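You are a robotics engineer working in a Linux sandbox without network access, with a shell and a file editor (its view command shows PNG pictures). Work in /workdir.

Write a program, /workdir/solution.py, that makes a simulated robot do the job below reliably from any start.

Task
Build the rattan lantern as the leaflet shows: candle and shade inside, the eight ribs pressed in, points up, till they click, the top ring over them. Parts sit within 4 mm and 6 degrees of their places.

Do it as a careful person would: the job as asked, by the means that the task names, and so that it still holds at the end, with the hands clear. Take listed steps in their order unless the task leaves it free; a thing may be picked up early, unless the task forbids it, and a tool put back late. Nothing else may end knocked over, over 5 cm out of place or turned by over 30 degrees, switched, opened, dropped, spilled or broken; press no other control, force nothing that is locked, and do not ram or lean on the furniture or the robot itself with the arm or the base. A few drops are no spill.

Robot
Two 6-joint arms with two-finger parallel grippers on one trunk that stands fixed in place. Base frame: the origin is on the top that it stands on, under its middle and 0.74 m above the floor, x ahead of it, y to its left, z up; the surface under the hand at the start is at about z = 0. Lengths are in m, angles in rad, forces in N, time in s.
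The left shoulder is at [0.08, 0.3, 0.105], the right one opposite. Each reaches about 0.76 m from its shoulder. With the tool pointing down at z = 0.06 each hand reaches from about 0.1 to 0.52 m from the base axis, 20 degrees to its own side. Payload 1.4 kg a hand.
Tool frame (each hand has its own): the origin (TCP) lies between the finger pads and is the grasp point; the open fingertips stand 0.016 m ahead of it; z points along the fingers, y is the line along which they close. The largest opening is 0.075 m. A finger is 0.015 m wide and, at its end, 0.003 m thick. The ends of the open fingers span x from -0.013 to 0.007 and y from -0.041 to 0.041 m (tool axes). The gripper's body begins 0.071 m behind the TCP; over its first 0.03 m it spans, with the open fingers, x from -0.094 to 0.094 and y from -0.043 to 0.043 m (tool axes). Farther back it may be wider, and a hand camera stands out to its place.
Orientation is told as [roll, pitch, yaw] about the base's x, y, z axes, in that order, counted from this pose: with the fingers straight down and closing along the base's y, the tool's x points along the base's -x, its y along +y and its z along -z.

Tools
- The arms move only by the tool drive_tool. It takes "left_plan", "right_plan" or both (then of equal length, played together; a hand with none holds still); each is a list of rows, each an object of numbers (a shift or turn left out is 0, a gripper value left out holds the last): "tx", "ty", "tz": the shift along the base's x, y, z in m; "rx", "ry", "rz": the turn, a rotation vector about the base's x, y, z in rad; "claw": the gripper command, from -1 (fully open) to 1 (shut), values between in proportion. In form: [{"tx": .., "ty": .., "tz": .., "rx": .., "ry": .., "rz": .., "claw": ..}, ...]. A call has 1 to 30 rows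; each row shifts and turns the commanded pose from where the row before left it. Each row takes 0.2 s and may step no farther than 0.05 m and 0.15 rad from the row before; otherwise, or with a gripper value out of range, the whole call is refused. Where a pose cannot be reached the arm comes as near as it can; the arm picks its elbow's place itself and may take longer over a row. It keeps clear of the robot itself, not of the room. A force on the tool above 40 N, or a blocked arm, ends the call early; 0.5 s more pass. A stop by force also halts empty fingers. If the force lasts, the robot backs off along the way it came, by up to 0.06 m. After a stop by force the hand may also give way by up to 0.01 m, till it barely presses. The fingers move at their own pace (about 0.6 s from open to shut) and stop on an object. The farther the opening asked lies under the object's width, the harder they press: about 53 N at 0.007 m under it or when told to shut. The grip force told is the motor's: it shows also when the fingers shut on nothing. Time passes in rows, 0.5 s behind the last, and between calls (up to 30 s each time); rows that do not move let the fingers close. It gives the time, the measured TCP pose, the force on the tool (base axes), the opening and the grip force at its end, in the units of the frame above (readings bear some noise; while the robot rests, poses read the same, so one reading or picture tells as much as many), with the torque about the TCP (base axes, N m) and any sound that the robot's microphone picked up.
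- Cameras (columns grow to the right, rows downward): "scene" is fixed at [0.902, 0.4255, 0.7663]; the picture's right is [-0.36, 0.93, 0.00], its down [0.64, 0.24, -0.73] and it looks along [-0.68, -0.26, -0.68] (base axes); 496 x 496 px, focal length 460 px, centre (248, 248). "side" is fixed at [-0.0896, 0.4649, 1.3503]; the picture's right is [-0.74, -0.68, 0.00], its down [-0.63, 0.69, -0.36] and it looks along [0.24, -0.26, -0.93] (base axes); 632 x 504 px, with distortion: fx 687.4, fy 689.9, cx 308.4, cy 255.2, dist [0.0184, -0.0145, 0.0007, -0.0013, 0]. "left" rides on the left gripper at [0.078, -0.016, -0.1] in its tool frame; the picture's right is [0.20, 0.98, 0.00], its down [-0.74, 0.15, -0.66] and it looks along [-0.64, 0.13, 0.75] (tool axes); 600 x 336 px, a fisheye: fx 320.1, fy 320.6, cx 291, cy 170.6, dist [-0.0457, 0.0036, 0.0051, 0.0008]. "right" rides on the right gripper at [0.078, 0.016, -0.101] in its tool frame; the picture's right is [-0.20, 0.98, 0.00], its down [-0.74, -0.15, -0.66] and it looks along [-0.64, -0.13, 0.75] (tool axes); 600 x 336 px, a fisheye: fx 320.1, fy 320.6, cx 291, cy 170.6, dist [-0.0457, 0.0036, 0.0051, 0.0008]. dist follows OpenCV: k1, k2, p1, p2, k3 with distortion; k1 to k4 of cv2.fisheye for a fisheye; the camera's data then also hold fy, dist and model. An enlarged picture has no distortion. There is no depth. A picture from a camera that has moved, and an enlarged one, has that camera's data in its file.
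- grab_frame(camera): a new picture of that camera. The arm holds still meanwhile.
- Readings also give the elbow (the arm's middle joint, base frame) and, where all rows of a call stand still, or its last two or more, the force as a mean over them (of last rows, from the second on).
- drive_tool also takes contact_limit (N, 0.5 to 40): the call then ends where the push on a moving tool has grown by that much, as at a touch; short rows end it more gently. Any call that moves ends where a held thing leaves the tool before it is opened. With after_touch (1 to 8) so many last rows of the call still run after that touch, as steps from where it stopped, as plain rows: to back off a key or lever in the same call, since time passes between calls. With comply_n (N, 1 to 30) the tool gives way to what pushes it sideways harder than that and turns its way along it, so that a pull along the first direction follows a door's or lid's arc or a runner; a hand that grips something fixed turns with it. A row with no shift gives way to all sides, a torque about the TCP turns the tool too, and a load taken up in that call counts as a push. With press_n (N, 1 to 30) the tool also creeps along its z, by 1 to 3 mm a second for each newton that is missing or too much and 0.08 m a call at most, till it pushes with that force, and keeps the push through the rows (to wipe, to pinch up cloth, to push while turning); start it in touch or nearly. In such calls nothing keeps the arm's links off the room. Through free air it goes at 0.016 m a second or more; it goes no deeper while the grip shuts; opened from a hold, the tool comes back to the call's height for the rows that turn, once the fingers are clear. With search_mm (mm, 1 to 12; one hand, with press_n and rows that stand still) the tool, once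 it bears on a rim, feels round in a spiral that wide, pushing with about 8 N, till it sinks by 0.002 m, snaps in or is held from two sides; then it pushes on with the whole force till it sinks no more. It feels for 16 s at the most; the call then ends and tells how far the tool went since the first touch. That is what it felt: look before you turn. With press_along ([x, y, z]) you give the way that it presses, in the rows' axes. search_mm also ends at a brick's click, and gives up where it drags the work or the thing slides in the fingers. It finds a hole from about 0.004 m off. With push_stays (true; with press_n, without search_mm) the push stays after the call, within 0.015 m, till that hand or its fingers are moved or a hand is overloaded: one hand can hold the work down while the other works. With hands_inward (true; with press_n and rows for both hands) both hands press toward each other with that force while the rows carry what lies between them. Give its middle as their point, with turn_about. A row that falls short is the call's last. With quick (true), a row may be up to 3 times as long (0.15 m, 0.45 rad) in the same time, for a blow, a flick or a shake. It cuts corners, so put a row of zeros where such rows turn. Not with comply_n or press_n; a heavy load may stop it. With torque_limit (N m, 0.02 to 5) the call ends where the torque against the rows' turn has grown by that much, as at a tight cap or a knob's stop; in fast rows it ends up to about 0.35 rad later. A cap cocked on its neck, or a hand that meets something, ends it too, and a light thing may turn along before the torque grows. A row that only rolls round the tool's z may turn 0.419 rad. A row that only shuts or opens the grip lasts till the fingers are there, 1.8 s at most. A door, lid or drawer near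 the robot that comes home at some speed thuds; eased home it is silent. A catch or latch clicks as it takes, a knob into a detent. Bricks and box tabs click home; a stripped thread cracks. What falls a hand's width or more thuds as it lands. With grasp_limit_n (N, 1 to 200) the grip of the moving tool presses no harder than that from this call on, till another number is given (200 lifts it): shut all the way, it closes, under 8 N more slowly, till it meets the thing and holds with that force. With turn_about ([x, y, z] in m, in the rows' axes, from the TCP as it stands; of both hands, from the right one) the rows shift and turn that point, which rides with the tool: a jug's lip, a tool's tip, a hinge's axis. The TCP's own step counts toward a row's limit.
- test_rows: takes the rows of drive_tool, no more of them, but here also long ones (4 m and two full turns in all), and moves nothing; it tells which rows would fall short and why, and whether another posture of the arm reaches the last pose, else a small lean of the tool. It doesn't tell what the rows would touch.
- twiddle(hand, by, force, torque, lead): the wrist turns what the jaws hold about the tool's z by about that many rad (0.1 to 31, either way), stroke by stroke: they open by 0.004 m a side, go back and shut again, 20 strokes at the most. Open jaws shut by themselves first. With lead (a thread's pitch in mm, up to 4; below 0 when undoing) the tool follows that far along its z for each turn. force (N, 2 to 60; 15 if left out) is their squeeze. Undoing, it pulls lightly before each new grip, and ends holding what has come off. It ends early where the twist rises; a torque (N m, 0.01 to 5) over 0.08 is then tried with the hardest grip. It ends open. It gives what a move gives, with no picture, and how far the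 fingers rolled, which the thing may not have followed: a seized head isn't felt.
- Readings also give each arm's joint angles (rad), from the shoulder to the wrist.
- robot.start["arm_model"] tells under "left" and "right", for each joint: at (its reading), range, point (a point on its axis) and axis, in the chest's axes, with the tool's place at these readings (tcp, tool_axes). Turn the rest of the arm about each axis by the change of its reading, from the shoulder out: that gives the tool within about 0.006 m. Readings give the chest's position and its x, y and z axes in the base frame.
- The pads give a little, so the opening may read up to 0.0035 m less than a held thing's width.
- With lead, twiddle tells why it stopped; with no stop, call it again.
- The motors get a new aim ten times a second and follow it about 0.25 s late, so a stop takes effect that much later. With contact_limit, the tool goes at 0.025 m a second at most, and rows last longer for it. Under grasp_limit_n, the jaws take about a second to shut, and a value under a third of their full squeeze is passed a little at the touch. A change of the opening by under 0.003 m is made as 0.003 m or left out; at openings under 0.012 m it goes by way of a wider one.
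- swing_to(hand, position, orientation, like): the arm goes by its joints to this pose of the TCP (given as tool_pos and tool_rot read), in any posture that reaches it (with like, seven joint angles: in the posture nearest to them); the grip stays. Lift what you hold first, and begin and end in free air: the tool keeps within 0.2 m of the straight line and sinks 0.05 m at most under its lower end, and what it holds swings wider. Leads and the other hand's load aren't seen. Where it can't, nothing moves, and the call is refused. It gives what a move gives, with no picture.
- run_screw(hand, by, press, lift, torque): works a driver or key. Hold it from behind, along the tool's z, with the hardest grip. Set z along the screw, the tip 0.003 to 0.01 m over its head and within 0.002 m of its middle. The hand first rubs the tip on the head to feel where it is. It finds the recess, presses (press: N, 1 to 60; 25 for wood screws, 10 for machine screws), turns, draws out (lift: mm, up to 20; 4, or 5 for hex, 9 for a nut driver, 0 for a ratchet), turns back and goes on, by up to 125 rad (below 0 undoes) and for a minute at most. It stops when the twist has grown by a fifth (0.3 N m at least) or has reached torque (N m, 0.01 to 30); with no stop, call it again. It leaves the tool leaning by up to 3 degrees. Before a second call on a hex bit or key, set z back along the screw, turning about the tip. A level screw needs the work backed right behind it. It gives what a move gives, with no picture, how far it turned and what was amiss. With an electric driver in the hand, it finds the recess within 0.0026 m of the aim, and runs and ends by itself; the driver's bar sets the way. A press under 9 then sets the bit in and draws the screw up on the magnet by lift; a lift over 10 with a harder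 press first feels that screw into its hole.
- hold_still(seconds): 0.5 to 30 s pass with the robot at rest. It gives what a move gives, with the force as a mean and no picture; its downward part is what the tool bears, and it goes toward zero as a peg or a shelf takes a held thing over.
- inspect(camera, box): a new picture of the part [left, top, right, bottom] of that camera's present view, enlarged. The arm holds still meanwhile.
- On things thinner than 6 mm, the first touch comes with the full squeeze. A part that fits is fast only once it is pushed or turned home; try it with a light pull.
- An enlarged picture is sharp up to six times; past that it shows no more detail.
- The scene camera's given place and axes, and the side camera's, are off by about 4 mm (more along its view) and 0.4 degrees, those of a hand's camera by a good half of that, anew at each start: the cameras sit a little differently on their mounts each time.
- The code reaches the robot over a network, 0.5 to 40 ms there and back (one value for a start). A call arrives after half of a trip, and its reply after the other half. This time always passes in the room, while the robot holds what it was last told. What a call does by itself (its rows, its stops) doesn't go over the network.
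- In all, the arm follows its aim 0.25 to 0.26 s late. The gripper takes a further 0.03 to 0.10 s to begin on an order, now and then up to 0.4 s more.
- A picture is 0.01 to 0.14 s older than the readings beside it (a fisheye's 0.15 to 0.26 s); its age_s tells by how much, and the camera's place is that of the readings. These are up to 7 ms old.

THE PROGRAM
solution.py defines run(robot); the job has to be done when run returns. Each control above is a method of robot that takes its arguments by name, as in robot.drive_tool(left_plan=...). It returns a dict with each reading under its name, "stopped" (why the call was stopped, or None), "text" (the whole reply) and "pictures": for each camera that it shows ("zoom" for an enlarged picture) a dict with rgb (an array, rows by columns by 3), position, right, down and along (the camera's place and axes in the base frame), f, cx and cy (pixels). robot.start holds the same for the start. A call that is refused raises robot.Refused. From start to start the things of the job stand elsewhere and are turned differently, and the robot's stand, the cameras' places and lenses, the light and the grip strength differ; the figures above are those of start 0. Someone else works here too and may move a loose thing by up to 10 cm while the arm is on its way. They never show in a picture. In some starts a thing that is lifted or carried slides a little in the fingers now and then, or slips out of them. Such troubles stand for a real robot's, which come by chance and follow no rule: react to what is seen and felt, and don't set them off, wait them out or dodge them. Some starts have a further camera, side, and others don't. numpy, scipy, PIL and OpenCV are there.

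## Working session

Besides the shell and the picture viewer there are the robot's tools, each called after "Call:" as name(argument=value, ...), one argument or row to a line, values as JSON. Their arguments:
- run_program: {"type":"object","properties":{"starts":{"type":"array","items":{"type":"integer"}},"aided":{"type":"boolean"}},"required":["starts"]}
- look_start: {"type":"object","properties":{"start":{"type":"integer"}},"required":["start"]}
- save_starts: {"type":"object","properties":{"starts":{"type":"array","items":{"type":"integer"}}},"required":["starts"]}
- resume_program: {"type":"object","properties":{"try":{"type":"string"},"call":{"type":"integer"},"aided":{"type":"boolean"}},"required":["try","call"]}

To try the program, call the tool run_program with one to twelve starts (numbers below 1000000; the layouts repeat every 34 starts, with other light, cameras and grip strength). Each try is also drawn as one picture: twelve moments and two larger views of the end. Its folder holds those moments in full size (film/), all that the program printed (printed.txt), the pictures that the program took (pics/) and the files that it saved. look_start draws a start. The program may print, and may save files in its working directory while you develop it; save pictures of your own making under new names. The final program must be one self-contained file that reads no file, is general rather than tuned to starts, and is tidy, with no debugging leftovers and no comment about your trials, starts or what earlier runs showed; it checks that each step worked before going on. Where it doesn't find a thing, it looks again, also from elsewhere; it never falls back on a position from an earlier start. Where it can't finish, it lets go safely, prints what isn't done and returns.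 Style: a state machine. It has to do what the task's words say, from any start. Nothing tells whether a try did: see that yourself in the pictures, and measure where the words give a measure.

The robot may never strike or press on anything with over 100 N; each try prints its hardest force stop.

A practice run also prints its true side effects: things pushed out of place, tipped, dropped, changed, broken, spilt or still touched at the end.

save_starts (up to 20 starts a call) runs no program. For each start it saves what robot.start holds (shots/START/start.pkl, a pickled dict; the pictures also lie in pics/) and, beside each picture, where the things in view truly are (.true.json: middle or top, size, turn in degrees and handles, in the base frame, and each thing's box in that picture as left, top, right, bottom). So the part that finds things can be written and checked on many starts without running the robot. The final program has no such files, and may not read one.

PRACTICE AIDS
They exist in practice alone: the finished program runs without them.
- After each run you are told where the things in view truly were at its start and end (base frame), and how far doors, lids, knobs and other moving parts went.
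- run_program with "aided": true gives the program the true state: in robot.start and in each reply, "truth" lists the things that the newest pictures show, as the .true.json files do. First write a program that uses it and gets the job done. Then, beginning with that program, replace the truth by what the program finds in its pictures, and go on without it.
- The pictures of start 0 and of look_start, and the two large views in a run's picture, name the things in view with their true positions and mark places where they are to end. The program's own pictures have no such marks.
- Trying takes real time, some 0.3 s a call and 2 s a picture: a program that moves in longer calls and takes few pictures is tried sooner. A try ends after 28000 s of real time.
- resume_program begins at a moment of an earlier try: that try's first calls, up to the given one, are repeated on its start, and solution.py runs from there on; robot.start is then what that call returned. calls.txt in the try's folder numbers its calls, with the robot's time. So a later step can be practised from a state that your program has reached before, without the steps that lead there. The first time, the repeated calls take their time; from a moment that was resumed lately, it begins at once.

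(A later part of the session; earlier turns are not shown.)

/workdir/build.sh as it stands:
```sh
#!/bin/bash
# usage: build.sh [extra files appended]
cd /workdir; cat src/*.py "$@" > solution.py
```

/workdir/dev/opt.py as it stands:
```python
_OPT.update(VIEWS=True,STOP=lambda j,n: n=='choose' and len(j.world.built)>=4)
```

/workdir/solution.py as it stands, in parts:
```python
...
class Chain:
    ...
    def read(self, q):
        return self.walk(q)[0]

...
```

```bash
cd /workdir && cat src/e_plan.py src/f_sight.py
```

```text
# ---------------------------------------------------------------- what is where, and how to move it

@dataclass(eq=False)
class Part:
    kind: Kind
    pose: Pose
    doubt: np.ndarray = None

    def solid(self, margin=0.0):
        return self.kind.solid(self.pose, margin)

    @property
    def middle(self):
        return self.kind.middle(self.pose)


@dataclass
class Method:
    """How a kind is handled.

    grips are hand poses in the part's frame, with costs; each may be spun round the part's axis.
    The part rests at the height seat over the base's underside and meets its guide at mouth over
    that. It comes there by the stops (outward, upward), lined up at the last to within slack.
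    """
    grips: Pose
    costs: np.ndarray
    spins: int
    width: float
    opening: float
    seat: float
    mouth: float
    stops: tuple
    slack: float


def candle_method():
    lean = rad(np.arange(-90, 91, 15))
    return Method(Pose(0.036 * UP, tool_axes(0, lean)), 0.5 * (lean - 0.3) ** 2, 24,
                  2 * CANDLE_RADIUS, OPEN_WIDTH, BASE_HEIGHT, 0.0075, ((0, 0.03), (0, 0.012)), 0.001)


def shade_method():
    lean, side = grid(rad(np.arange(10, 61, 10)), [-1, 1])
    places = side[:, None] * SHADE_RIM * LEFT + (SHADE_HEIGHT - 0.008) * UP
    return Method(Pose(places, tool_axes(0, lean)), 2 * (lean - 0.4) ** 2, 24,
                  2 * SHADE_WIRE + 0.001, 0.03, BASE_HEIGHT, 0.0075,
                  ((0, FLAME_TOP + 0.018), (0, 0.025), (0, 0.013)), 0.0015)


def rib_method():
    lean, back = np.array([(a, 0.003) for a in range(10, 70, 7)] + [(a, 0.011) for a in (55, 65, 80)]).T
    places = (RIB_LENGTH - 0.013) * UP - back[:, None] * AHEAD
    return Method(Pose(places, tool_axes(0, rad(lean))), (rad(lean) - 0.7) ** 2 + 100 * back, 36,
                  0.012, 0.032, BASE_HEIGHT - HOLE_DEPTH, HOLE_DEPTH,
                  ((0.022, HOLE_DEPTH + 0.025), (0, HOLE_DEPTH + 0.004)), 0.0009)


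def ring_method():
    lean, side, spin = grid(rad(np.arange(10, 51, 10)), [-1, 1], rad(np.array([0, 15, 30])))
    tips = 0.016 * np.cos(lean) + 0.007 * np.sin(lean)
    places = side[:, None] * (RING_RADIUS + RING_BORE) / 2 * LEFT + (tips[:, None] + 0.002) * UP
    stand_out = RIB_LENGTH - HOLE_DEPTH - SHADE_HEIGHT
    return Method(Pose(np.zeros(3), about(UP, spin)) @ Pose(places, tool_axes(0, lean)),
                  2 * (lean - 0.35) ** 2, 8, RING_RADIUS - RING_BORE, 0.058,
                  BASE_HEIGHT + SHADE_HEIGHT, stand_out,
                  ((0, stand_out + 0.02), (0, stand_out + 0.005)), 0.0015)


METHODS = {CANDLE: candle_method(), SHADE: shade_method(), RIB: rib_method(), RING: ring_method()}
TABLE = Block(Pose(np.zeros(3)), [-1, -2, -1], [2, 2, BOARD])
POST = Drum(Pose(np.zeros(3)), 0.055, 0, 0.5)
UNSEEN = Block(Pose(np.zeros(3)), [0.13, -2, -1], [2, 2, 0.165])


class World:
    """The base, the parts that are built in, those that lie about, and what stands round them."""

    def __init__(self, base):
        self.base, self.built, self.loose, self.racks = base, [], [], []
        self.open_seats = [Part(kind, base @ Pose(place + method.seat * UP))
                           for kind, method in METHODS.items()
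                           for place in (HOLES if kind is RIB else np.zeros((1, 3)))]
        self.board = base.p + np.c_[tuple(grid(np.linspace(-0.1, 0.14, 12), np.linspace(-0.38, 0.38, 30), [0]))]
        # The arms keep out of the space behind the board, where the leaflet stands, and beside it.
        self.bounds = [POST, Block(Pose(base.p + 0.165 * AHEAD, about(LEFT, 0.28)), [0, -0.45, 0], [0.4, 0.45, 0.28]),
                       Block(Pose(base.p), [0.03, 0.46, -1], [1, 1, 0.14]),
                       Block(Pose(base.p), [0.03, -1, -1], [1, -0.46, 0.14])]

    def screens(self, but=None, margin=0.0):
        """The solids that can hide something."""
        parts = [Part(BASE, self.base)] + self.built + self.loose
        return [part.solid(margin) for part in parts if part is not but] + self.racks

    def obstacles(self, but=None):
        flames = [Drum(part.pose, 0.006, 0, FLAME_TOP) for part in self.built + self.loose
                  if part.kind is CANDLE and part is not but]
        collar = Drum(self.base, COLLAR_OUTER, 0, BASE_HEIGHT + 0.008)
        return self.screens(but) + flames + [collar] + self.bounds

    def twins(self, kind, but=None):
        return [part.solid(0.002) for part in self.built + self.loose if part.kind is kind and part is not but]

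    def missing(self, kind):
        return sum(seat.kind is kind for seat in self.open_seats) - sum(part.kind is kind for part in self.loose)

    def note_racks(self):
        """Ribs that stand on the board stand in a rack, which runs on to the next of them."""
        feet = [part.pose.p * [1, 1, 0] for part in self.loose if part.kind is RIB and part.pose.tilt < 0.3
                and norm(part.pose.p - self.base.p) > BASE_RADIUS]
        for foot in feet:
            if all(norm(rack.pose.p - foot) > 0.02 for rack in self.racks):
                row = sorted(np.array(feet) - foot, key=norm)[min(1, len(feet) - 1)]
                self.racks.append(Block(Pose(foot, about(UP, bearing(row))), [-0.03, -0.016, 0], [0.03, 0.016, 0.035]))

    def shape(self, pose, eye):
        """The outline of the lantern as far as it is built, for a base at this pose."""
        edges = base_shape(pose, eye)
        for part in self.built:
            if part.kind is RIB:
                edges += rib_waist(pose @ self.base.inverse @ part.pose, eye)
        return edges

    def stops(self, seat):
        """The shifts from a seat to the stops on the way to it."""
        out = unit((seat.pose.p - self.base.p) * [1, 1, 0])
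        return [outward * out + upward * UP for outward, upward in METHODS[seat.kind].stops]

    def free_places(self, part, random):
        """Poses in which this part could rest on the board, clear of everything else."""
        kind, count = part.kind, 400
        places = self.base.p + random.uniform([-0.08, -0.3, 0], [0.1, 0.34, 0], (count, 3))
        lying = kind is RIB or (kind is not RING and part.pose.tilt > 1)
        tilts = random.choice([np.pi / 2, 0], count) * lying if kind is not RIB else np.full(count, np.pi / 2)
        axes = about(heading(random.uniform(-np.pi, np.pi, count)), tilts)
        middles = places + np.where(tilts > 0, kind.radius, kind.height / 2)[:, None] * UP
        poses = Pose(middles, axes) @ Pose(-kind.height / 2 * UP)
        balls = kind.balls(Pose(np.zeros(3)))
        gaps = np.min([solid.distance(poses.at(balls[:, :3])) for solid in self.obstacles(part)], axis=0)
        return [poses[k] for k in np.flatnonzero((gaps - balls[:, 3]).min(-1) > 0.025)[:50]]


@dataclass
class Plan:
    """Take the part with this grip, lift it so far, and bring it to the goal by these shifts."""
    cost: float
    arm: Arm
    part: Part
    grip: Pose
    lift: float
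    goal: Pose = None
    stops: list = None
    seat: Part = None


APPROACH = Pose([0, 0, -0.075])
LIFTS = (0.12, 0.08, 0.05)
ASIDE = [0.05 * UP]


def spun(count):
    return Pose(np.zeros(3), about(UP, np.arange(count) * 2 * np.pi / count))


def lifted(pose, hands, height):
    """A standing part is drawn out along its axis."""
    return hands.shifted(height * (pose.z if pose.tilt < 0.35 else UP))


def strain(arm, passes, solids, width, floor):
    """How awkward it is for the arm to go through these arrays of hand poses; inf where it can't."""
    angles, room = zip(*map(arm.linkage.inverse, passes))
    room = np.min(room, axis=0)
    q, able = angles[0], room > 0.1
    cost = np.where(able, 0.08 / np.maximum(room, 0.1) + 0.6 * (q[..., 4] - np.pi / 2) ** 2 + 0.1 * q[..., 5] ** 2, np.inf)
    gap = np.full(cost.shape, 0.02)
    for hands in passes:
        if able.any():
            centres, radii = arm.balls(hands[able], width)
            height = centres[..., 2] - radii - floor
            fingers = np.s_[..., len(LINK_RADII):len(LINK_RADII) + 2 * len(FINGER)]
            height[fingers] += 0.012
            gaps = np.minimum(arm.clearance(hands[able], solids, width), np.where(height.min(-1) > 0.012, 1, 0))
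            gap[able] = np.minimum(gap[able], gaps)
            able &= gap > 0.001
    return np.where(able, cost + 3 * (1 - gap / 0.02) ** 2, np.inf)


def pickings(world, arm, part):
    """For each of the kind's grips, the cost, grip and lift of the best way to take the part."""
    method = METHODS[part.kind]
    grips = spun(method.spins) @ method.grips[:, None]
    hands = part.pose @ grips
    floor = min(BOARD, part.kind.rims(part.pose)[:, 2].min())
    lift = np.select([arm.linkage.inverse(lifted(part.pose, hands, h))[1] > 0.15 for h in LIFTS], LIFTS, LIFTS[-1])
    passes = [hands, hands @ APPROACH, lifted(part.pose, hands, lift[..., None])]
    cost = strain(arm, passes, world.obstacles(part), method.opening, floor) + 4 * (LIFTS[0] - lift)
    best = np.arange(len(cost)), cost.argmin(1)
    return cost[best] + method.costs, grips[best], lift[best]


def placings(world, arm, part, grips, goal, stops):
    """For each grip, the cost and the hand pose of the best way to put the part down at the goal."""
    method = METHODS[part.kind]
    hands = goal @ spun(method.spins) @ grips[:, None]
    passes = [hands, hands.shifted(stops[0]), hands.shifted(0.035 * UP)]
    cost = strain(arm, passes, world.obstacles(part), method.width + 0.012, BOARD)
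    best = np.arange(len(cost)), cost.argmin(1)
    return cost[best], hands[best]


def telltales(seat):
    """The points that have to be seen to line a part up with its seat."""
    kind, method = seat.kind, METHODS[seat.kind]
    low = method.mouth + 0.002
    return kind.rims(seat.pose, (low, low + (0.045 if kind is RIB else kind.height)))


def blindness(world, arm, seat):
    """For each grip, a cost if neither the arm's own camera nor the other's could watch the seat."""
    if seat.kind is not RIB:
        return 0
    points, screens, other = telltales(seat)[::2], world.screens(), arm.other
    eyes = other.vantages(points, points[:0], screens, 0.28, rad(45), [])[:20] @ other.chain.mount
    hidden = hidden_by(screens, points, eyes.p[:, None]).mean(-1).min()
    foot = (METHODS[RIB].grips @ arm.chain.mount).inverse.p
    lens = arm.rig.lenses[arm.side]
    return np.where(lens.inside(lens.project(foot), 10), 1, 4) * hidden


def cheapest(plans):
    return min((plan for plan in plans if np.isfinite(plan.cost)), key=lambda plan: plan.cost, default=None)


class Planner:
    """Plans for one seat. The more chance, the more its plans differ from time to time."""

    def __init__(self, world, rig, parts, seat, chance):
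        self.world, self.rig, self.parts, self.seat, self.chance = world, rig, parts, seat, chance
        self.grips, self.stops, self.seatings = METHODS[seat.kind].grips, world.stops(seat), {}
        for arm in rig.arms.values():
            cost, hands = placings(world, arm, parts[0], self.grips, seat.pose, self.stops)
            if np.isfinite(cost).any():
                self.seatings[arm] = cost + blindness(world, arm, seat), hands

    def join(self, arm, part, taking, putting, *target):
        (first, grips, lifts), (second, hands) = taking, putting
        cost = first + second + self.chance * self.rig.random.random(len(first))
        k = cost.argmin()
        return Plan(cost[k], arm, part, grips[k], lifts[k], hands[k] @ grips[k].inverse, *target)

    def direct(self, parts):
        """The best way to bring one of these parts straight to the seat, or None."""
        return cheapest(self.join(arm, part, pickings(self.world, arm, part), putting, self.stops, self.seat)
                        for arm, putting in self.seatings.items() for part in parts)

    def indirect(self):
        """The best way to lay a part down elsewhere so that it can be seated from there, or None."""
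        plans = []
        for part in self.parts[:2]:
            takings = {arm: pickings(self.world, arm, part) for arm in self.rig.arms.values()}
            for place in self.world.free_places(part, self.rig.random):
                first = cheapest(self.join(arm, part, taking, placings(self.world, arm, part, self.grips, place, ASIDE), ASIDE)
                                 for arm, taking in takings.items() if np.isfinite(taking[0]).any())
                if first is not None:
                    first.cost += self.prospect(part, place)
                    plans.append(first)
        return cheapest(plans)

    def prospect(self, part, place):
        """The cost of seating the part if it lay at this place."""
        pose, part.pose = part.pose, place
        plan = self.direct([part])
        part.pose = pose
        return 20 if plan is None else plan.cost


def replan(world, rig, arm, part, grip, seat):
    """A way to put down a part that is held with this grip: at the seat, or with None anywhere free."""
    places, stops = (world.free_places(part, rig.random), ASIDE) if seat is None else ([seat.pose], world.stops(seat))
    plans = []
    for place in places:
        cost, hands = placings(world, arm, part, grip[None], place, stops)
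        plans.append(Plan(cost[0], arm, part, grip, 0, hands[0] @ grip.inverse, stops, seat))
    return cheapest(plans)


# ---------------------------------------------------------------- looking for and at parts

NARROW = 0.004
NO_POINTS = np.zeros((0, 3))
BASE_PLAY = spread_of(0.001, 0.0002, 0.002, 0.012)


def carried_to(doubt, source, point):
    """The covariance of a shift and turn about the source, told about another point."""
    lever = np.vstack([lever_of(point[None], source)[0], np.eye(6)[3:]])
    return lever @ doubt @ lever.T


class Sight:
    """Moves the cameras about and keeps the world up to date with what they see."""

    def __init__(self, rig):
        self.rig, self.world, self.surveyed = rig, None, False

    def obstacles(self):
        known = self.world.obstacles() if self.world else [POST]
        return known + [TABLE if self.surveyed else UNSEEN]

    def park(self, arm, away_from=(), showing=NO_POINTS):
        """Draw an arm back, clear of these solids and leaving these points to the fixed cameras."""
        rests = arm.rests()
        cost = np.linspace(0, 0.15, len(rests.p))
        if away_from:
            cost += 10 * np.maximum(0.1 - arm.clearance(rests, away_from), 0)
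        for eye, _ in self.rig.fixed.values() if len(showing) else []:
            cost += [arm.solid(rests[k]).hides(showing, eye.p).mean() for k in range(len(cost))]
        if not arm.go_to_any(rests[np.argsort(cost)], self.obstacles(), 0.01, NARROW):
            raise Trouble(f"the {arm.side} arm finds no way back")

    def aim_at(self, arm, needed, distance, elevation, unlike=(), welcome=NO_POINTS, extra=()):
        """Bring an arm's camera to see these points; tell whether it got there."""
        screens = self.world.screens() + [arm.other.solid()]
        hands = arm.vantages(needed, welcome, screens, distance, rad(elevation), unlike)
        return arm.go_to_any(hands, self.obstacles() + list(extra), 0.03, NARROW)

    def find_base(self):
        """Look with the fixed cameras, the arms out of their way; failing that, with the hands'."""
        table = np.c_[tuple(grid(np.linspace(0.22, 0.44, 8), np.linspace(-0.5, 0.5, 34), [BOARD]))]
        unseen = table
        for attempt in range(5):
            for arm in self.rig.arms.values():
                self.park(arm, showing=unseen)
            for name in self.rig.fixed if attempt < 2 else self.rig.lenses:
                volume = Volume([self.rig.frame(name)], BASE, table)
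                for _, pose in volume.candidates([], (0, 0), (BOARD, BOARD + 0.004))[:3]:
                    fit = self.prove_base(name, Pose([*pose.p[:2], BOARD]))
                    if fit is not None:
                        self.world = World(fit.pose)
                        return
            eye = next(iter(self.rig.fixed.values()))[0].p
            hidden = unseen[hidden_by(self.rig.solids(), unseen, eye)]
            unseen = hidden if len(hidden) > 8 else table[self.rig.random.random(len(table)) < 0.03]
        raise Trouble("the lantern's base is not in sight")

    def prove_base(self, name, pose):
        """The base's fit at this place, unless it is hidden or the top ring fits better."""
        if self.rig.sees(name, BASE.rims(pose), []) < 0.6:
            return None
        view = self.rig.zoom(name, BASE.rims(pose), 0.03)
        view.doubt = spread_of()
        base, ring = (Fit([view], kind.shape, pose, spread_of(0.008, spin=kind.spin)) for kind in (BASE, RING))
        return base if base.support > max(0.55, ring.support) else None

    def learn_from_base(self, name):
        """Better a camera's pose by a look at the base; tell whether that worked."""
        base = self.world.base
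        eye, doubt = self.rig.eye(name)
        if self.rig.sees(name, BASE.rims(base), []) < 0.6:
            return False
        margin = 0.01 + 2 * np.sqrt(carried_to(doubt, eye.p, base.p).diagonal()[:3].max())
        fit = Fit([self.rig.zoom(name, BASE.rims(base), margin)], base_shape, base, spread_of())
        if fit.support > 0.5:
            self.rig.learn(fit)
        return fit.support > 0.5

    def calibrate(self):
        """Let every camera see the base, the hands' from several sides."""
        unsure = [name for name in self.rig.fixed if not self.learn_from_base(name)]
        holes = self.world.base.at(HOLES + (BASE_HEIGHT + 0.001) * UP)
        for arm in self.rig.arms.values():
            eyes = []
            while len(arm.chain.sightings) < 4:
                if len(eyes) == 9:
                    raise Trouble(f"the {arm.side} camera does not make out the base")
                if self.aim_at(arm, holes, 0.3, 55, eyes):
                    self.learn_from_base(arm.side)
                    unsure = [name for name in unsure if not self.learn_from_base(name)]
                eyes.append(self.rig.eye(arm.side)[0].p)
            self.park(arm)

    def sweep(self, spots):
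        """Pictures of the table round each of these spots, from the arms that are near it."""
        views = []
        for arm in self.rig.arms.values():
            eyes = []
            for spot in spots:
                far, farther = (norm(spot - one.foot) for one in (arm, arm.other))
                points = spot + np.vstack([0.11 * heading(np.arange(6) * np.pi / 3) + 0.04 * UP, [0.15 * UP]])
                for elevation in (60, 45) if far <= farther else (50,) if far < 0.6 else ():
                    if self.aim_at(arm, points, 0.4, elevation, eyes[-2:]):
                        views.append(self.rig.frame(arm.side))
                        eyes.append(views[-1].pose.p)
            if eyes:
                self.park(arm, showing=np.array(spots))
        return views + [self.rig.frame(name) for name in self.rig.fixed]

    def survey(self, focus, wanted):
        """Look round the focus first, then all over the table, till every loose part is known."""
        world, self.surveyed, views = self.world, False, []
        along = [world.base.p + [-0.03, y, 0] for y in (-0.27, 0.0, 0.22, 0.42)]
        beside = [world.base.p + [x, y, 0] for x, y in zip(*grid([-0.16, 0.08], [-0.35, -0.1, 0.15, 0.4]))]
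        for spots in [[focus]] * (focus is not None) + [along, beside]:
            views = views[-8:] + self.sweep(spots)
            self.confirm(views)
            for kind in METHODS:
                if world.missing(kind):
                    self.search(views, kind)
            if not any(map(world.missing, METHODS)):
                break
        self.surveyed = True
        if not any(part.kind is wanted for part in world.loose):
            raise Trouble(f"no loose {wanted.name} is in sight")

    def fit_part(self, views, part, doubt):
        world, kind = self.world, part.kind
        return Fit(views, kind.shape, part.pose, doubt, world.screens(part), world.twins(kind, part))

    def confirm(self, views):
        """Forget the loose parts that these views show not to be in their places."""
        for part in list(self.world.loose):
            fit = self.fit_part(views, part, part.doubt + spread_of(0.002, 0.001, 0.02))
            if fit.expected.sum() > 120 and fit.support < 0.4:
                self.world.loose.remove(part)
            elif fit.support >= 0.4:
                part.pose, part.doubt = fit.pose, fit.doubt

    def search(self, views, kind):
        """Add the missing parts of a kind that the views show, standing or fallen."""
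        world, volume = self.world, Volume(views, kind, self.world.board)
        doubt = spread_of(0.005, 0.005, 0.08, kind.spin)
        for tilt in STANDING, FALLEN:
            found = volume.candidates(world.screens() + world.bounds[:2], tilt)[:world.missing(kind) + 3]
            for merit, pose in found:
                if merit < kind.least_merit or not world.missing(kind):
                    break
                poses = [pose] if pose.tilt < 1 else [pose, kind.flipped(pose)]
                fit = max((self.fit_part(views, Part(kind, one), doubt) for one in poses), key=lambda one: one.support)
                part = Part(kind, fit.pose, fit.doubt)
                apart = all(other.solid().distance(part.middle) > 0 for other in world.loose + world.built)
                if fit.support > 0.42 and fit.seen.sum() > 60 and apart:
                    world.loose.append(part)
            world.note_racks()
            if not world.missing(kind):
                return

    def refind(self, arm, part):
        """Look at a part with the camera of the hand before it; tell how far its place was off."""
        view = self.rig.zoom(arm.side, part.kind.rims(part.pose), 0.02)
        view.doubt = spread_of(0.0003, 0.0003, 0.001, 0.001)
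        fit = self.fit_part([view], part, part.doubt + spread_of(0.003, 0.002, 0.015, part.kind.spin / 10))
        if fit.support < 0.45:
            self.world.loose.remove(part)
            raise Trouble(f"the {part.kind.name} is not where it was seen")
        before, part.pose, part.doubt = part.middle, fit.pose, fit.doubt
        return norm(part.middle - before)

    def post(self, watcher, seat, extra, unlike=()):
        """Bring the watcher's camera to see a seat, and the base for reference."""
        base = self.world.base.at(1.15 * HOLES + (BASE_HEIGHT + 0.001) * UP)
        return self.aim_at(watcher, telltales(seat), 0.25 + seat.kind.radius, 45, unlike, base, extra)

    def anchored(self, name, part):
        """An enlarged view of a part at the lantern, posed by the lantern in it; None if it can't be."""
        world, kind = self.world, part.kind
        points = kind.rims(part.pose, (0.02, 0.07) if kind is RIB else None)
        if self.rig.sees(name, points, world.screens()) < 0.3:
            return None
        view = self.rig.zoom(name, np.vstack([points, BASE.rims(world.base)]), 0.012)
        view.doubt = view.doubt + carried_to(BASE_PLAY, world.base.p, view.pose.p)
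        screens = [other.solid(-0.001) for other in world.built + world.loose] + [part.solid(0.003)]
        fit = Fit([view], world.shape, world.base, spread_of(), screens, grain=0.002)
        if fit.support < 0.4:
            return None
        view.pose, view.doubt = fit.poses()[1], fit.eye_doubts[0] + spread_of(5e-5, 5e-5, 1e-4, 1e-4)
        return view

    def measure(self, part, seat, watcher, extra, sure):
        """A fit of a part near its seat, from more sides till its place is sure to this much."""
        names, views, fit = list(self.rig.lenses), [], None
        for more in range(3):
            if more and not self.post(watcher, seat, extra, [view.pose.p for view in views]):
                continue
            views += filter(None, (self.anchored(name, part) for name in names))
            names = [watcher.side]
            for doubt in part.doubt, 4 * part.doubt + spread_of(0.008, 0.006, 0.08):
                fit = self.fit_part(views, part, doubt)
                if fit.best_support > 0.55 or fit.support > 0.45:
                    break
            else:
                fit = None
            if fit is not None and np.linalg.eigvalsh(fit.doubt[:2, :2]).max() < sure ** 2:
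                break
        return fit
```

```bash
cd /workdir && cat src/g_job.py; cat dev/lib.py dev/mock.py dev/show.py
```

```text
# ---------------------------------------------------------------- the job

PRESS_FORCES = (5, 10, 13, 16, 19, 23)
MOST_SETBACKS = 8


class Job:
    """The state machine. Each state is a method that returns the next, or None at the end."""

    def __init__(self, robot):
        self.rig = Rig(robot)
        self.sight = Sight(self.rig)
        self.plan = self.held = self.focus = None
        self.setbacks = 0

    @property
    def world(self):
        return self.sight.world

    def run(self, state):
        while state is not None:
            try:
                state = state()
            except (Trouble, self.rig.robot.Refused) as trouble:
                print(f"{state.__name__}: {trouble}")
                self.setbacks += 1
                state = self.recover if self.setbacks <= MOST_SETBACKS else self.give_up

    # What is in the hand

    def in_hand(self):
        """The held part as it should now be."""
        part = self.plan.part
        part.pose = self.plan.arm.hand @ self.held
        return part

    def hold(self, held):
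        self.held = held
        self.plan.arm.load = NO_LOAD if held is None else self.plan.part.kind.balls(held)

    def grip_is_right(self):
        width = METHODS[self.plan.part.kind].width
        return max(width - 0.005, 0.001) < self.plan.arm.width < width + 0.006

    def check_grip(self):
        if not self.grip_is_right():
            raise Trouble(f"the {self.plan.part.kind.name} is not in the fingers")

    def loosen(self, shift, tilt):
        """Allow that the held part may have shifted and swung about the fingers by so much."""
        part = self.in_hand()
        part.doubt = part.doubt + carried_to(spread_of(shift, shift, tilt, tilt * (part.kind is RING)),
                                             self.plan.arm.hand.p, part.pose.p)

    def hand_for(self, shift):
        return self.plan.goal.shifted(shift) @ self.held.inverse

    def working_space(self):
        """The arm at the first stop and at the goal."""
        plan = self.plan
        hand = plan.goal @ plan.grip
        return [plan.arm.solid(hand.shifted(shift), plan.arm.load) for shift in (plan.stops[0], 0.05 * UP, 0)]

    def travel(self, goal, opening=None):
        """Take the working arm to the goal; the other makes way if need be."""
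        arm, other = self.plan.arm, self.plan.arm.other
        space = [arm.solid(hand, arm.load) for hand in (arm.hand, goal)]
        if other.clearance(other.hand, space[1:]) < 0.04 or not arm.travel(goal, self.sight.obstacles(), opening):
            self.sight.park(other, space)
            if not arm.travel(goal, self.sight.obstacles(), opening):
                raise Trouble(f"the {arm.side} arm has no free way")

    # States

    def begin(self):
        for arm in self.rig.arms.values():
            arm.rise()
        if self.world is None:
            self.sight.find_base()
        return self.calibrate

    def calibrate(self):
        self.sight.calibrate()
        return self.survey

    def survey(self):
        self.sight.survey(self.focus, self.world.open_seats[0].kind)
        return self.choose

    def choose(self):
        """Pick the next seat in the leaflet's order, a part for it and a way to get it there."""
        world = self.world
        if not world.open_seats:
            return self.finish
        kind = world.open_seats[0].kind
        parts = [part for part in world.loose if part.kind is kind]
        if not parts:
            return self.survey
        on_base = [part for part in parts if norm((part.middle - world.base.p)[:2]) < BASE_RADIUS + 0.04]
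        supply = min((arm.foot for arm in self.rig.arms.values()), key=lambda foot: norm(foot - parts[0].middle))
        seats = sorted((seat for seat in world.open_seats if seat.kind is kind), key=lambda seat: -norm(seat.pose.p - supply))
        entered = [seat for seat in seats if any(norm((part.pose.p - seat.pose.p)[:2]) < 0.008 for part in on_base)]
        planner = Planner(world, self.rig, on_base or parts, (entered or seats)[0], self.setbacks / 2)
        self.plan = planner.direct(planner.parts) or planner.indirect()
        if self.plan is None:
            raise Trouble(f"no arm can take the {kind.name} as it lies")
        self.focus = self.plan.part.middle * [1, 1, 0]
        return self.approach

    def approach(self):
        """Go before the part and look whether it is still there."""
        plan, part = self.plan, self.plan.part
        hand = part.pose @ plan.grip
        space = [plan.arm.solid(one) for one in (hand, lifted(part.pose, hand, plan.lift))]
        if plan.arm.other.clearance(plan.arm.other.hand, space) < 0.04:
            self.sight.park(plan.arm.other, space)
        self.travel(hand @ APPROACH, METHODS[part.kind].opening)
        for _ in range(3):
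            if self.sight.refind(plan.arm, part) < 0.006:
                return self.grasp
            plan.arm.move(part.pose @ plan.grip @ APPROACH)
        raise Trouble(f"the {part.kind.name}'s place is unsure")

    def grasp(self):
        plan, arm, part = self.plan, self.plan.arm, self.plan.part
        hand = part.pose @ plan.grip
        arm.move(hand @ APPROACH, hand @ Pose([0, 0, -0.025]))
        arm.move(hand, step=0.01, touching=True)
        self.world.loose.remove(part)
        taken = arm.hand.inverse @ part.pose
        arm.grip(0)
        self.check_grip()
        self.hold(taken.shifted((plan.grip.inverse.p - taken.p) * LEFT))
        part.doubt = spread_of()
        self.loosen(0.003, 0.05)
        arm.move(lifted(part.pose, hand, 0.03), lifted(part.pose, hand, plan.lift), step=0.015)
        return self.carry

    def carry(self):
        self.check_grip()
        self.travel(self.hand_for(self.plan.stops[0]))
        self.check_grip()
        if self.plan.seat is None:
            return self.lay_down
        self.sight.post(self.plan.arm.other, self.plan.seat, self.working_space())
        return self.align

    def miss(self, stop, sure):
        """Measure the held part: how far it is from a stop sideways, and how far it is turned."""
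        plan, part = self.plan, self.in_hand()
        fit = self.sight.measure(part, plan.seat, plan.arm.other, self.working_space(), sure)
        self.check_grip()
        if fit is None:
            raise Trouble(f"the {part.kind.name} in the hand is not made out")
        part.doubt = fit.doubt
        self.hold(plan.arm.hand.inverse @ fit.pose)
        gap = fit.pose.gap(plan.goal.shifted(stop))
        return norm(gap[:2]), norm(gap[3:])

    def come_down_to(self, stop):
        """Reach a stop from above, so that the joints' play lies as it will further down."""
        self.plan.arm.move(self.hand_for(stop + 0.005 * UP), self.hand_for(stop), step=0.008)
        self.loosen(0.0005, 0.003)

    def align(self):
        """Go by the stops to just over the seat, mending the aim by what the cameras see."""
        plan, slack = self.plan, METHODS[self.plan.part.kind].slack
        for k, stop in enumerate(plan.stops):
            last = k == len(plan.stops) - 1
            for attempt in range(4):
                if k or attempt:
                    self.come_down_to(stop)
                off, turned = self.miss(stop, slack / 2 if last else 0.0015)
                if off < (slack if last else 0.012) and turned < (0.025 if last else 0.12):
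                    break
        return self.insert

    def insert(self):
        """Lower the part into its guide; if it stands on the edge, lift it and line it up anew."""
        plan, arm, kind = self.plan, self.plan.arm, self.plan.part.kind
        method = METHODS[kind]
        depth = method.mouth - 0.008 if kind is RIB else -0.003
        for attempt in range(6):
            beside = (attempt > 1) * method.slack * heading(2.4 * attempt)
            arm.move(self.hand_for(beside + method.mouth * UP), self.hand_for(beside + depth * UP),
                     step=0.004, touching=True)
            if (self.in_hand().pose.p - plan.goal.p)[2] < min(method.mouth - 0.004, 0.015):
                return self.press if kind is RIB else self.release
            self.come_down_to(plan.stops[-1])
            self.loosen(0.001, 0.03)
            for _ in range(3):
                if self.miss(plan.stops[-1], method.slack / 2)[0] < method.slack:
                    break
                self.come_down_to(plan.stops[-1])
        raise Trouble(f"the {kind.name} does not go in")

    def press(self):
        if not self.plan.arm.press(self.hand_for(0), PRESS_FORCES):
            raise Trouble("the rib did not click")
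        return self.release

    def let_go(self):
        arm, method = self.plan.arm, METHODS[self.plan.part.kind]
        self.in_hand()
        self.hold(None)
        arm.grip(min(method.width + 0.016, OPEN_WIDTH))
        clear = np.select([arm.linkage.inverse(arm.hand.shifted(h * UP))[1] > 0.05 for h in (0.05, 0.04)], [0.05, 0.04], 0.03)
        arm.move(arm.hand.shifted(clear * UP), step=0.015)

    def release(self):
        self.let_go()
        return self.check

    def check(self):
        """See whether the part sits in its place; if not, it counts as loose again."""
        plan, part, world = self.plan, self.plan.part, self.world
        part.doubt = spread_of(0.002, 0.002, 0.02, 0.02 * (part.kind is RING))
        part.pose = plan.goal
        fit = self.sight.measure(part, plan.seat, plan.arm.other, [], 0.0012)
        if fit is None:
            raise Trouble(f"the {part.kind.name} is not seen in its place")
        part.pose, part.doubt = fit.pose, fit.doubt
        off = part.middle - plan.seat.middle
        if norm(off) > 0.0035 or off[2] > 0.0025 or part.pose.tilt > rad(4):
            world.loose.append(part)
            self.setbacks += 1
            print(f"check: the {part.kind.name} sits {norm(off) * 1000:.0f} mm off")
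            return self.choose if self.setbacks <= MOST_SETBACKS else self.give_up
        world.built.append(plan.seat if part.kind is RIB else part)
        world.open_seats.remove(plan.seat)
        self.setbacks = 0
        return self.choose

    def lay_down(self):
        plan = self.plan
        plan.arm.move(self.hand_for(0.01 * UP), self.hand_for(-0.001 * UP), step=0.008, touching=True)
        self.let_go()
        plan.part.pose, plan.part.doubt = plan.goal, spread_of(0.005, 0.001, 0.05, plan.part.kind.spin / 3)
        self.world.loose.append(plan.part)
        self.setbacks += 1
        return self.choose if self.setbacks <= MOST_SETBACKS else self.give_up

    def recover(self):
        """With a part in hand try again or lay it aside; without, clear the view and look round."""
        if self.held is not None and self.grip_is_right():
            plan, arm = self.plan, self.plan.arm
            height = (self.in_hand().pose.p - plan.goal.p)[2]
            if height < plan.stops[0][2]:
                arm.move(arm.hand.shifted((plan.stops[0][2] - height) * UP), step=0.01)
            self.loosen(0.003, 0.05)
            seats = [plan.seat] * (self.setbacks % 3 > 0) + [None]
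            plans = (replan(self.world, self.rig, arm, plan.part, self.held.inverse, seat) for seat in seats)
            self.plan = next(filter(None, plans), plan)
            return self.carry
        if self.plan is not None:
            self.focus = self.plan.arm.hand.p * [1, 1, 0]
            self.hold(None)
            self.plan.arm.grip(max(self.plan.arm.width, METHODS[self.plan.part.kind].opening))
        for arm in self.rig.arms.values():
            arm.rise()
        if not self.sight.surveyed and self.plan is None:
            return self.begin
        for arm in self.rig.arms.values():
            self.sight.park(arm)
        return self.survey

    def finish(self):
        for arm in self.rig.arms.values():
            self.sight.park(arm)
        print("The lantern is built.")

    def give_up(self):
        print("Not done:", ", ".join(seat.kind.name for seat in self.world.open_seats) if self.world else "all")


def run(robot):
    job = Job(robot)
    job.run(job.begin)
import glob,pickle,json,sys,time,os
for _f in sorted(glob.glob('/workdir/src/*.py')): exec(compile(open(_f).read(),_f,'exec'))
np.set_printoptions(precision=2,suppress=True,linewidth=200)
def draw(fit,k=0,size=400):
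    v=fit.views[k]; im=v.rgb.copy()
    for t in fit.traces():
        if t.index==k:
            for u in t.uv: cv2.circle(im,tuple(int(a) for a in np.round(u*8)),10,(0,255,255),-1,cv2.LINE_AA,3)
    im=cv2.resize(im,(size,int(size*im.shape[0]/im.shape[1])),interpolation=cv2.INTER_AREA)
    cv2.putText(im,f'{v.name} {fit.seen[k]:.0f}/{fit.expected[k]}',(3,14),0,.5,(255,255,0),1)
    return im
def sheet(ims,n=4,name='/workdir/v/a.png'):
    h=max(i.shape[0] for i in ims); w=max(i.shape[1] for i in ims)
    ims=[np.pad(i,((0,h-i.shape[0]),(0,w-i.shape[1]),(0,0))) for i in ims]
    while len(ims)%n: ims.append(np.zeros_like(ims[0]))
    cv2.imwrite(name,np.vstack([np.hstack(ims[i:i+n]) for i in range(0,len(ims),n)])[...,::-1])
def load_pic(png):
    j=json.load(open(png[:-4]+'.json')); j['rgb']=cv2.imread(png)[...,::-1].copy(); return j
def tune(items,dims,its=6,width=.0015,fix=()):
    """items: (view,pose,shape(dims)->fn,free 'eye'|'part',hidden) ; joint fit of dims"""
    names=list(dims); d=dict(dims); items=[list(i) for i in items]
    for it in range(its):
        n=len(names); H=np.eye(n)*1e4; b=np.zeros(n); back=[]; stats={}
        for I in items:
            views,pose,shape,free,hid=I; A=[];D=[];r=[];w=[]
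            for v in views:
                es=shape(d)(pose,v.pose.p); ds=[shape({**d,k:d[k]+1e-6})(pose,v.pose.p) for k in names]
                for ei,e in enumerate(es):
                    keep=v.lens.inside(v.project(e.points),8)
                    if hid is not None: keep&=~hid(e.points,v.pose.p)
                    if keep.sum()<3 or any(len(x[ei].points)!=len(keep) for x in ds): continue
                    e=e.only(keep); t=Trace(0,v,e,v.pose,lever_of(e.points,pose.p))
                    o,c=t.offsets(width if it<3 else width/2)
                    A.append(np.einsum('ni,nij->nj',t.normal,t.J)/t.scale)
                    D.append(np.stack([((v.project(x[ei].points[keep])-t.uv)*t.normal).sum(1)/t.scale/1e-6 for x in ds],1))
                    r.append(o); w.append((c>.1)/(1+(o/(width/3 if it<3 else .0003))**2)**2/.0002**2); stats.setdefault(ei,[]).append(o[c>.1])
            A,D,r,w=map(np.concatenate,(A,D,r,w)); Hi=np.linalg.inv((A.T*w)@A+np.eye(6)*1e2); C=(A.T*w)@D
            H+=(D.T*w)@D-C.T@Hi@C; b+=(D.T*w)@r-C.T@Hi@((A.T*w)@r); back.append((Hi,C,(A.T*w)@r))
        for k in fix: H[names.index(k),names.index(k)]+=1e16
        s=np.linalg.solve(H,b)
        for k,x in zip(names,s): d[k]+=x
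        for I,(Hi,C,g) in zip(items,back): I[1]=I[1].nudged(Hi@(g-C@s))
    print({k:(round(float(d[k])*1e3,2),round(1e3*float(x),2)) for k,x in zip(names,np.sqrt(np.diag(np.linalg.inv(H))))})
    print('mad',{k:round(1e3*float(np.median(np.abs(np.concatenate(v)))),2) for k,v in stats.items()})
    return d,items
def truth_of(n):
    T={}; ribs={}
    for f in sorted(glob.glob(f'/workdir/shots/{n}/pics/*.true.json')):
        for t in json.load(open(f))['things']:
            if t['name']=='cane rib': ribs[tuple(t['centre'])]=t
            else: T[t['name'].split()[-1]]=t
    T['ribs']=list(ribs.values()); return T
def start_of(n): return pickle.load(open(f'/workdir/shots/{n}/start.pkl','rb'))
STARTS=sorted(int(x) for x in os.listdir('/workdir/shots'))
import types
def unpickle(path):
    m=sys.modules.setdefault('<run_path>',types.ModuleType('<run_path>')); m.__dict__.update({k:v for k,v in globals().items() if isinstance(v,type)})
    return pickle.load(open(path,'rb'))
def revive(v):
    if v.log is None: v.log=np.log(cv2.GaussianBlur(v.rgb.astype(np.float32),(0,0),0.6)+8)
    return v
exec(open('/workdir/dev/lib.py').read())
class FakeRobot:
    def __init__(s,n): s.start=start_of(n)
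def fake(n):
    J=Job(FakeRobot(n)); T=truth_of(n); W=J.sight.world=World(Pose([*T['base']['centre'][:2],BOARD])); J.sight.surveyed=True
    def add(kind,c,z0,axis=UP): W.loose.append(Part(kind,Pose(np.array(c)-z0*axis,swing(UP,axis))))
    c=np.array(T['candle']['centre']); add(CANDLE,c+[0,0,.001],.0375,UP if c[2]>.03 else heading(rad(float(os.environ.get('HEAD',180)))))
    add(SHADE,T['shade']['centre'],.0525); add(RING,T['ring']['centre'],.008)
    for r in T['ribs']: add(RIB,r['centre'],.0745)
    W.note_racks(); return J
def put(arm,hand): arm.q=arm.angles_for(hand)
if __name__=='__main__':
  for n in map(int,sys.argv[1:]):
    J=fake(n); W=J.world; print('==',n); k=0
    while W.open_seats and k<16 and len(W.built)<int(os.environ.get('N',11)):
        t=time.time(); k+=1
        try: J.choose()
        except Trouble as e: print(e); break
        P=J.plan; kind=P.part.kind
        a=P.arm; part=P.part; h=part.pose@P.grip; g=P.goal@P.grip; t1=time.time()
        put(a.other,a.other.rests()[0]); a.other.width=0; a.width=METHODS[kind].width
        put(a,lifted(part.pose,h,P.lift)); a.load=kind.balls(P.grip.inverse); W.loose.remove(part)
        way=a.route(g.shifted(P.stops[0]),W.obstacles()+[TABLE]); a.load=NO_LOAD
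        print(f'{kind.name:6s}{a.side[0]} c{P.cost:.1f} from',np.round((part.pose.p-W.base.p)[:2],2),f'hole {np.degrees(bearing(P.goal.p-W.base.p)):4.0f} lean {180-np.degrees(P.grip.tilt):.0f} lift {P.lift} q5,6',np.degrees(a.linkage.inverse(h)[0][4:]).round()-[90,0],np.degrees(a.linkage.inverse(g)[0][4:]).round()-[90,0],
          f'gap {1e3*a.clearance(h,W.obstacles(part),METHODS[kind].opening):.0f} {1e3*a.clearance(g,W.obstacles(part),a.width+.012):.0f} vias',None if way is None else len(way),f't {t1-t:.1f} {time.time()-t1:.1f}','' if P.seat else f'ASIDE {P.goal.p} {P.goal.z}')
        if P.seat: W.open_seats.remove(P.seat); W.built.append(P.seat)
        else: part.pose=P.goal; W.loose.append(part)
import sys,glob,cv2,numpy as np
R=sorted(glob.glob('/workdir/runs/*'))[-1] if sys.argv[1]=='last' else sys.argv[1]
n=int(sys.argv[2]); sz=int(sys.argv[3]); ims=[]
for pat in sys.argv[4:]:
  for f in sorted(glob.glob(f'{R}/{pat}.png')):
    im=cv2.imread(f); k=sz/max(im.shape[:2]); im=cv2.resize(im,None,fx=k,fy=k,interpolation=cv2.INTER_AREA)
    cv2.putText(im,f.split('/')[-1][:-4],(3,14),0,.5,(0,255,255),1); ims.append(im)
h=max(i.shape[0] for i in ims)
ims=[np.pad(i,((0,h-i.shape[0]),(0,sz-i.shape[1]),(0,0))) for i in ims]
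while len(ims)%n: ims.append(np.zeros_like(ims[0]))
cv2.imwrite('/workdir/v/a.png',np.vstack([np.hstack(ims[i:i+n]) for i in range(0,len(ims),n)]))
```

```bash
cd /workdir && ./build.sh dev/hook.py && python3 -c "import ast;ast.parse(open('solution.py').read())" && ls runs | tail -5
```

```text
012_start17
013_start17
014_start17
015_start1
015_start29
```

View /workdir/start0/pics/000_scene.png

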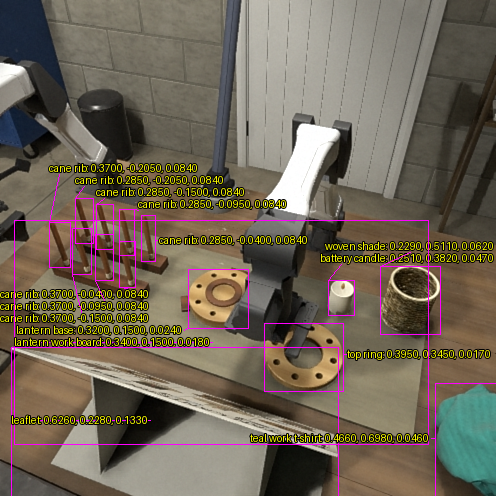

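Call:
run_program(
  starts=[0],
)

```text
start 0: the program ran to its end; ended at 411 s after 225 calls; force stops 0; side effects: none; picture: runs/016_start0/film.png
truly, at the start (base frame, m): battery candle middle [0.251, 0.382, 0.047], turned -117.0 degrees; woven shade middle [0.229, 0.511, 0.062], turned 80.0 degrees; top ring middle [0.395, 0.345, 0.017], turned -90.0 degrees; cane rib middle [0.285, -0.04, 0.084], turned -90.0 degrees; cane rib middle [0.285, -0.095, 0.084], turned -90.0 degrees; cane rib middle [0.285, -0.15, 0.084], turned -90.0 degrees; cane rib middle [0.285, -0.205, 0.084], turned -90.0 degrees; cane rib middle [0.37, -0.04, 0.084], turned -90.0 degrees; cane rib middle [0.37, -0.095, 0.084], turned -90.0 degrees; cane rib middle [0.37, -0.15, 0.084], turned -90.0 degrees; cane rib middle [0.37, -0.205, 0.084], turned -90.0 degrees; lantern base middle [0.32, 0.15, 0.024], turned -90.0 degrees; lantern work board middle [0.34, 0.15, 0.018], turned -90.0 degrees; leaflet middle [0.626, 0.228, 0.133], turned -88.0 degrees; teal work t-shirt middle [0.466, 0.698, 0.046], its own corners (two of the hem, then the upper outer ends) [[0.509, 0.797, 0.002], [0.49, 0.765, 0.002], [0.426, 0.795, 0.031], [0.44, 0.794, 0.004]], the middle of its top edge [0.445, 0.64, 0.079], 12% lying open
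truly, at the end (base frame, m): battery candle middle [0.321, 0.149, 0.069], turned 154.0 degrees; woven shade middle [0.321, 0.149, 0.084], turned -14.0 degrees; top ring middle [0.395, 0.345, 0.017], turned -90.0 degrees; cane rib middle [0.285, -0.04, 0.084], turned -90.0 degrees; cane rib middle [0.285, -0.095, 0.084], turned -90.0 degrees; cane rib middle [0.285, -0.15, 0.084], turned -90.0 degrees; cane rib middle [0.285, -0.205, 0.084], turned -90.0 degrees; cane rib middle [0.37, -0.04, 0.084], turned -90.0 degrees; cane rib middle [0.32, 0.207, 0.092], turned -30.0 degrees; cane rib middle [0.361, 0.19, 0.092], turned -53.0 degrees; cane rib middle [0.37, -0.205, 0.084], turned -90.0 degrees; lantern base middle [0.32, 0.15, 0.024], turned -90.0 degrees; lantern work board middle [0.34, 0.15, 0.018], turned -90.0 degrees; leaflet middle [0.626, 0.228, 0.133], turned -88.0 degrees; teal work t-shirt middle [0.466, 0.698, 0.046], its own corners (two of the hem, then the upper outer ends) [[0.509, 0.797, 0.002], [0.49, 0.765, 0.002], [0.426, 0.795, 0.031], [0.44, 0.794, 0.004]], the middle of its top edge [0.445, 0.64, 0.079], 12% lying open
survey: a pose is out of the left arm's reach
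stopped
264 s, 225 calls
```

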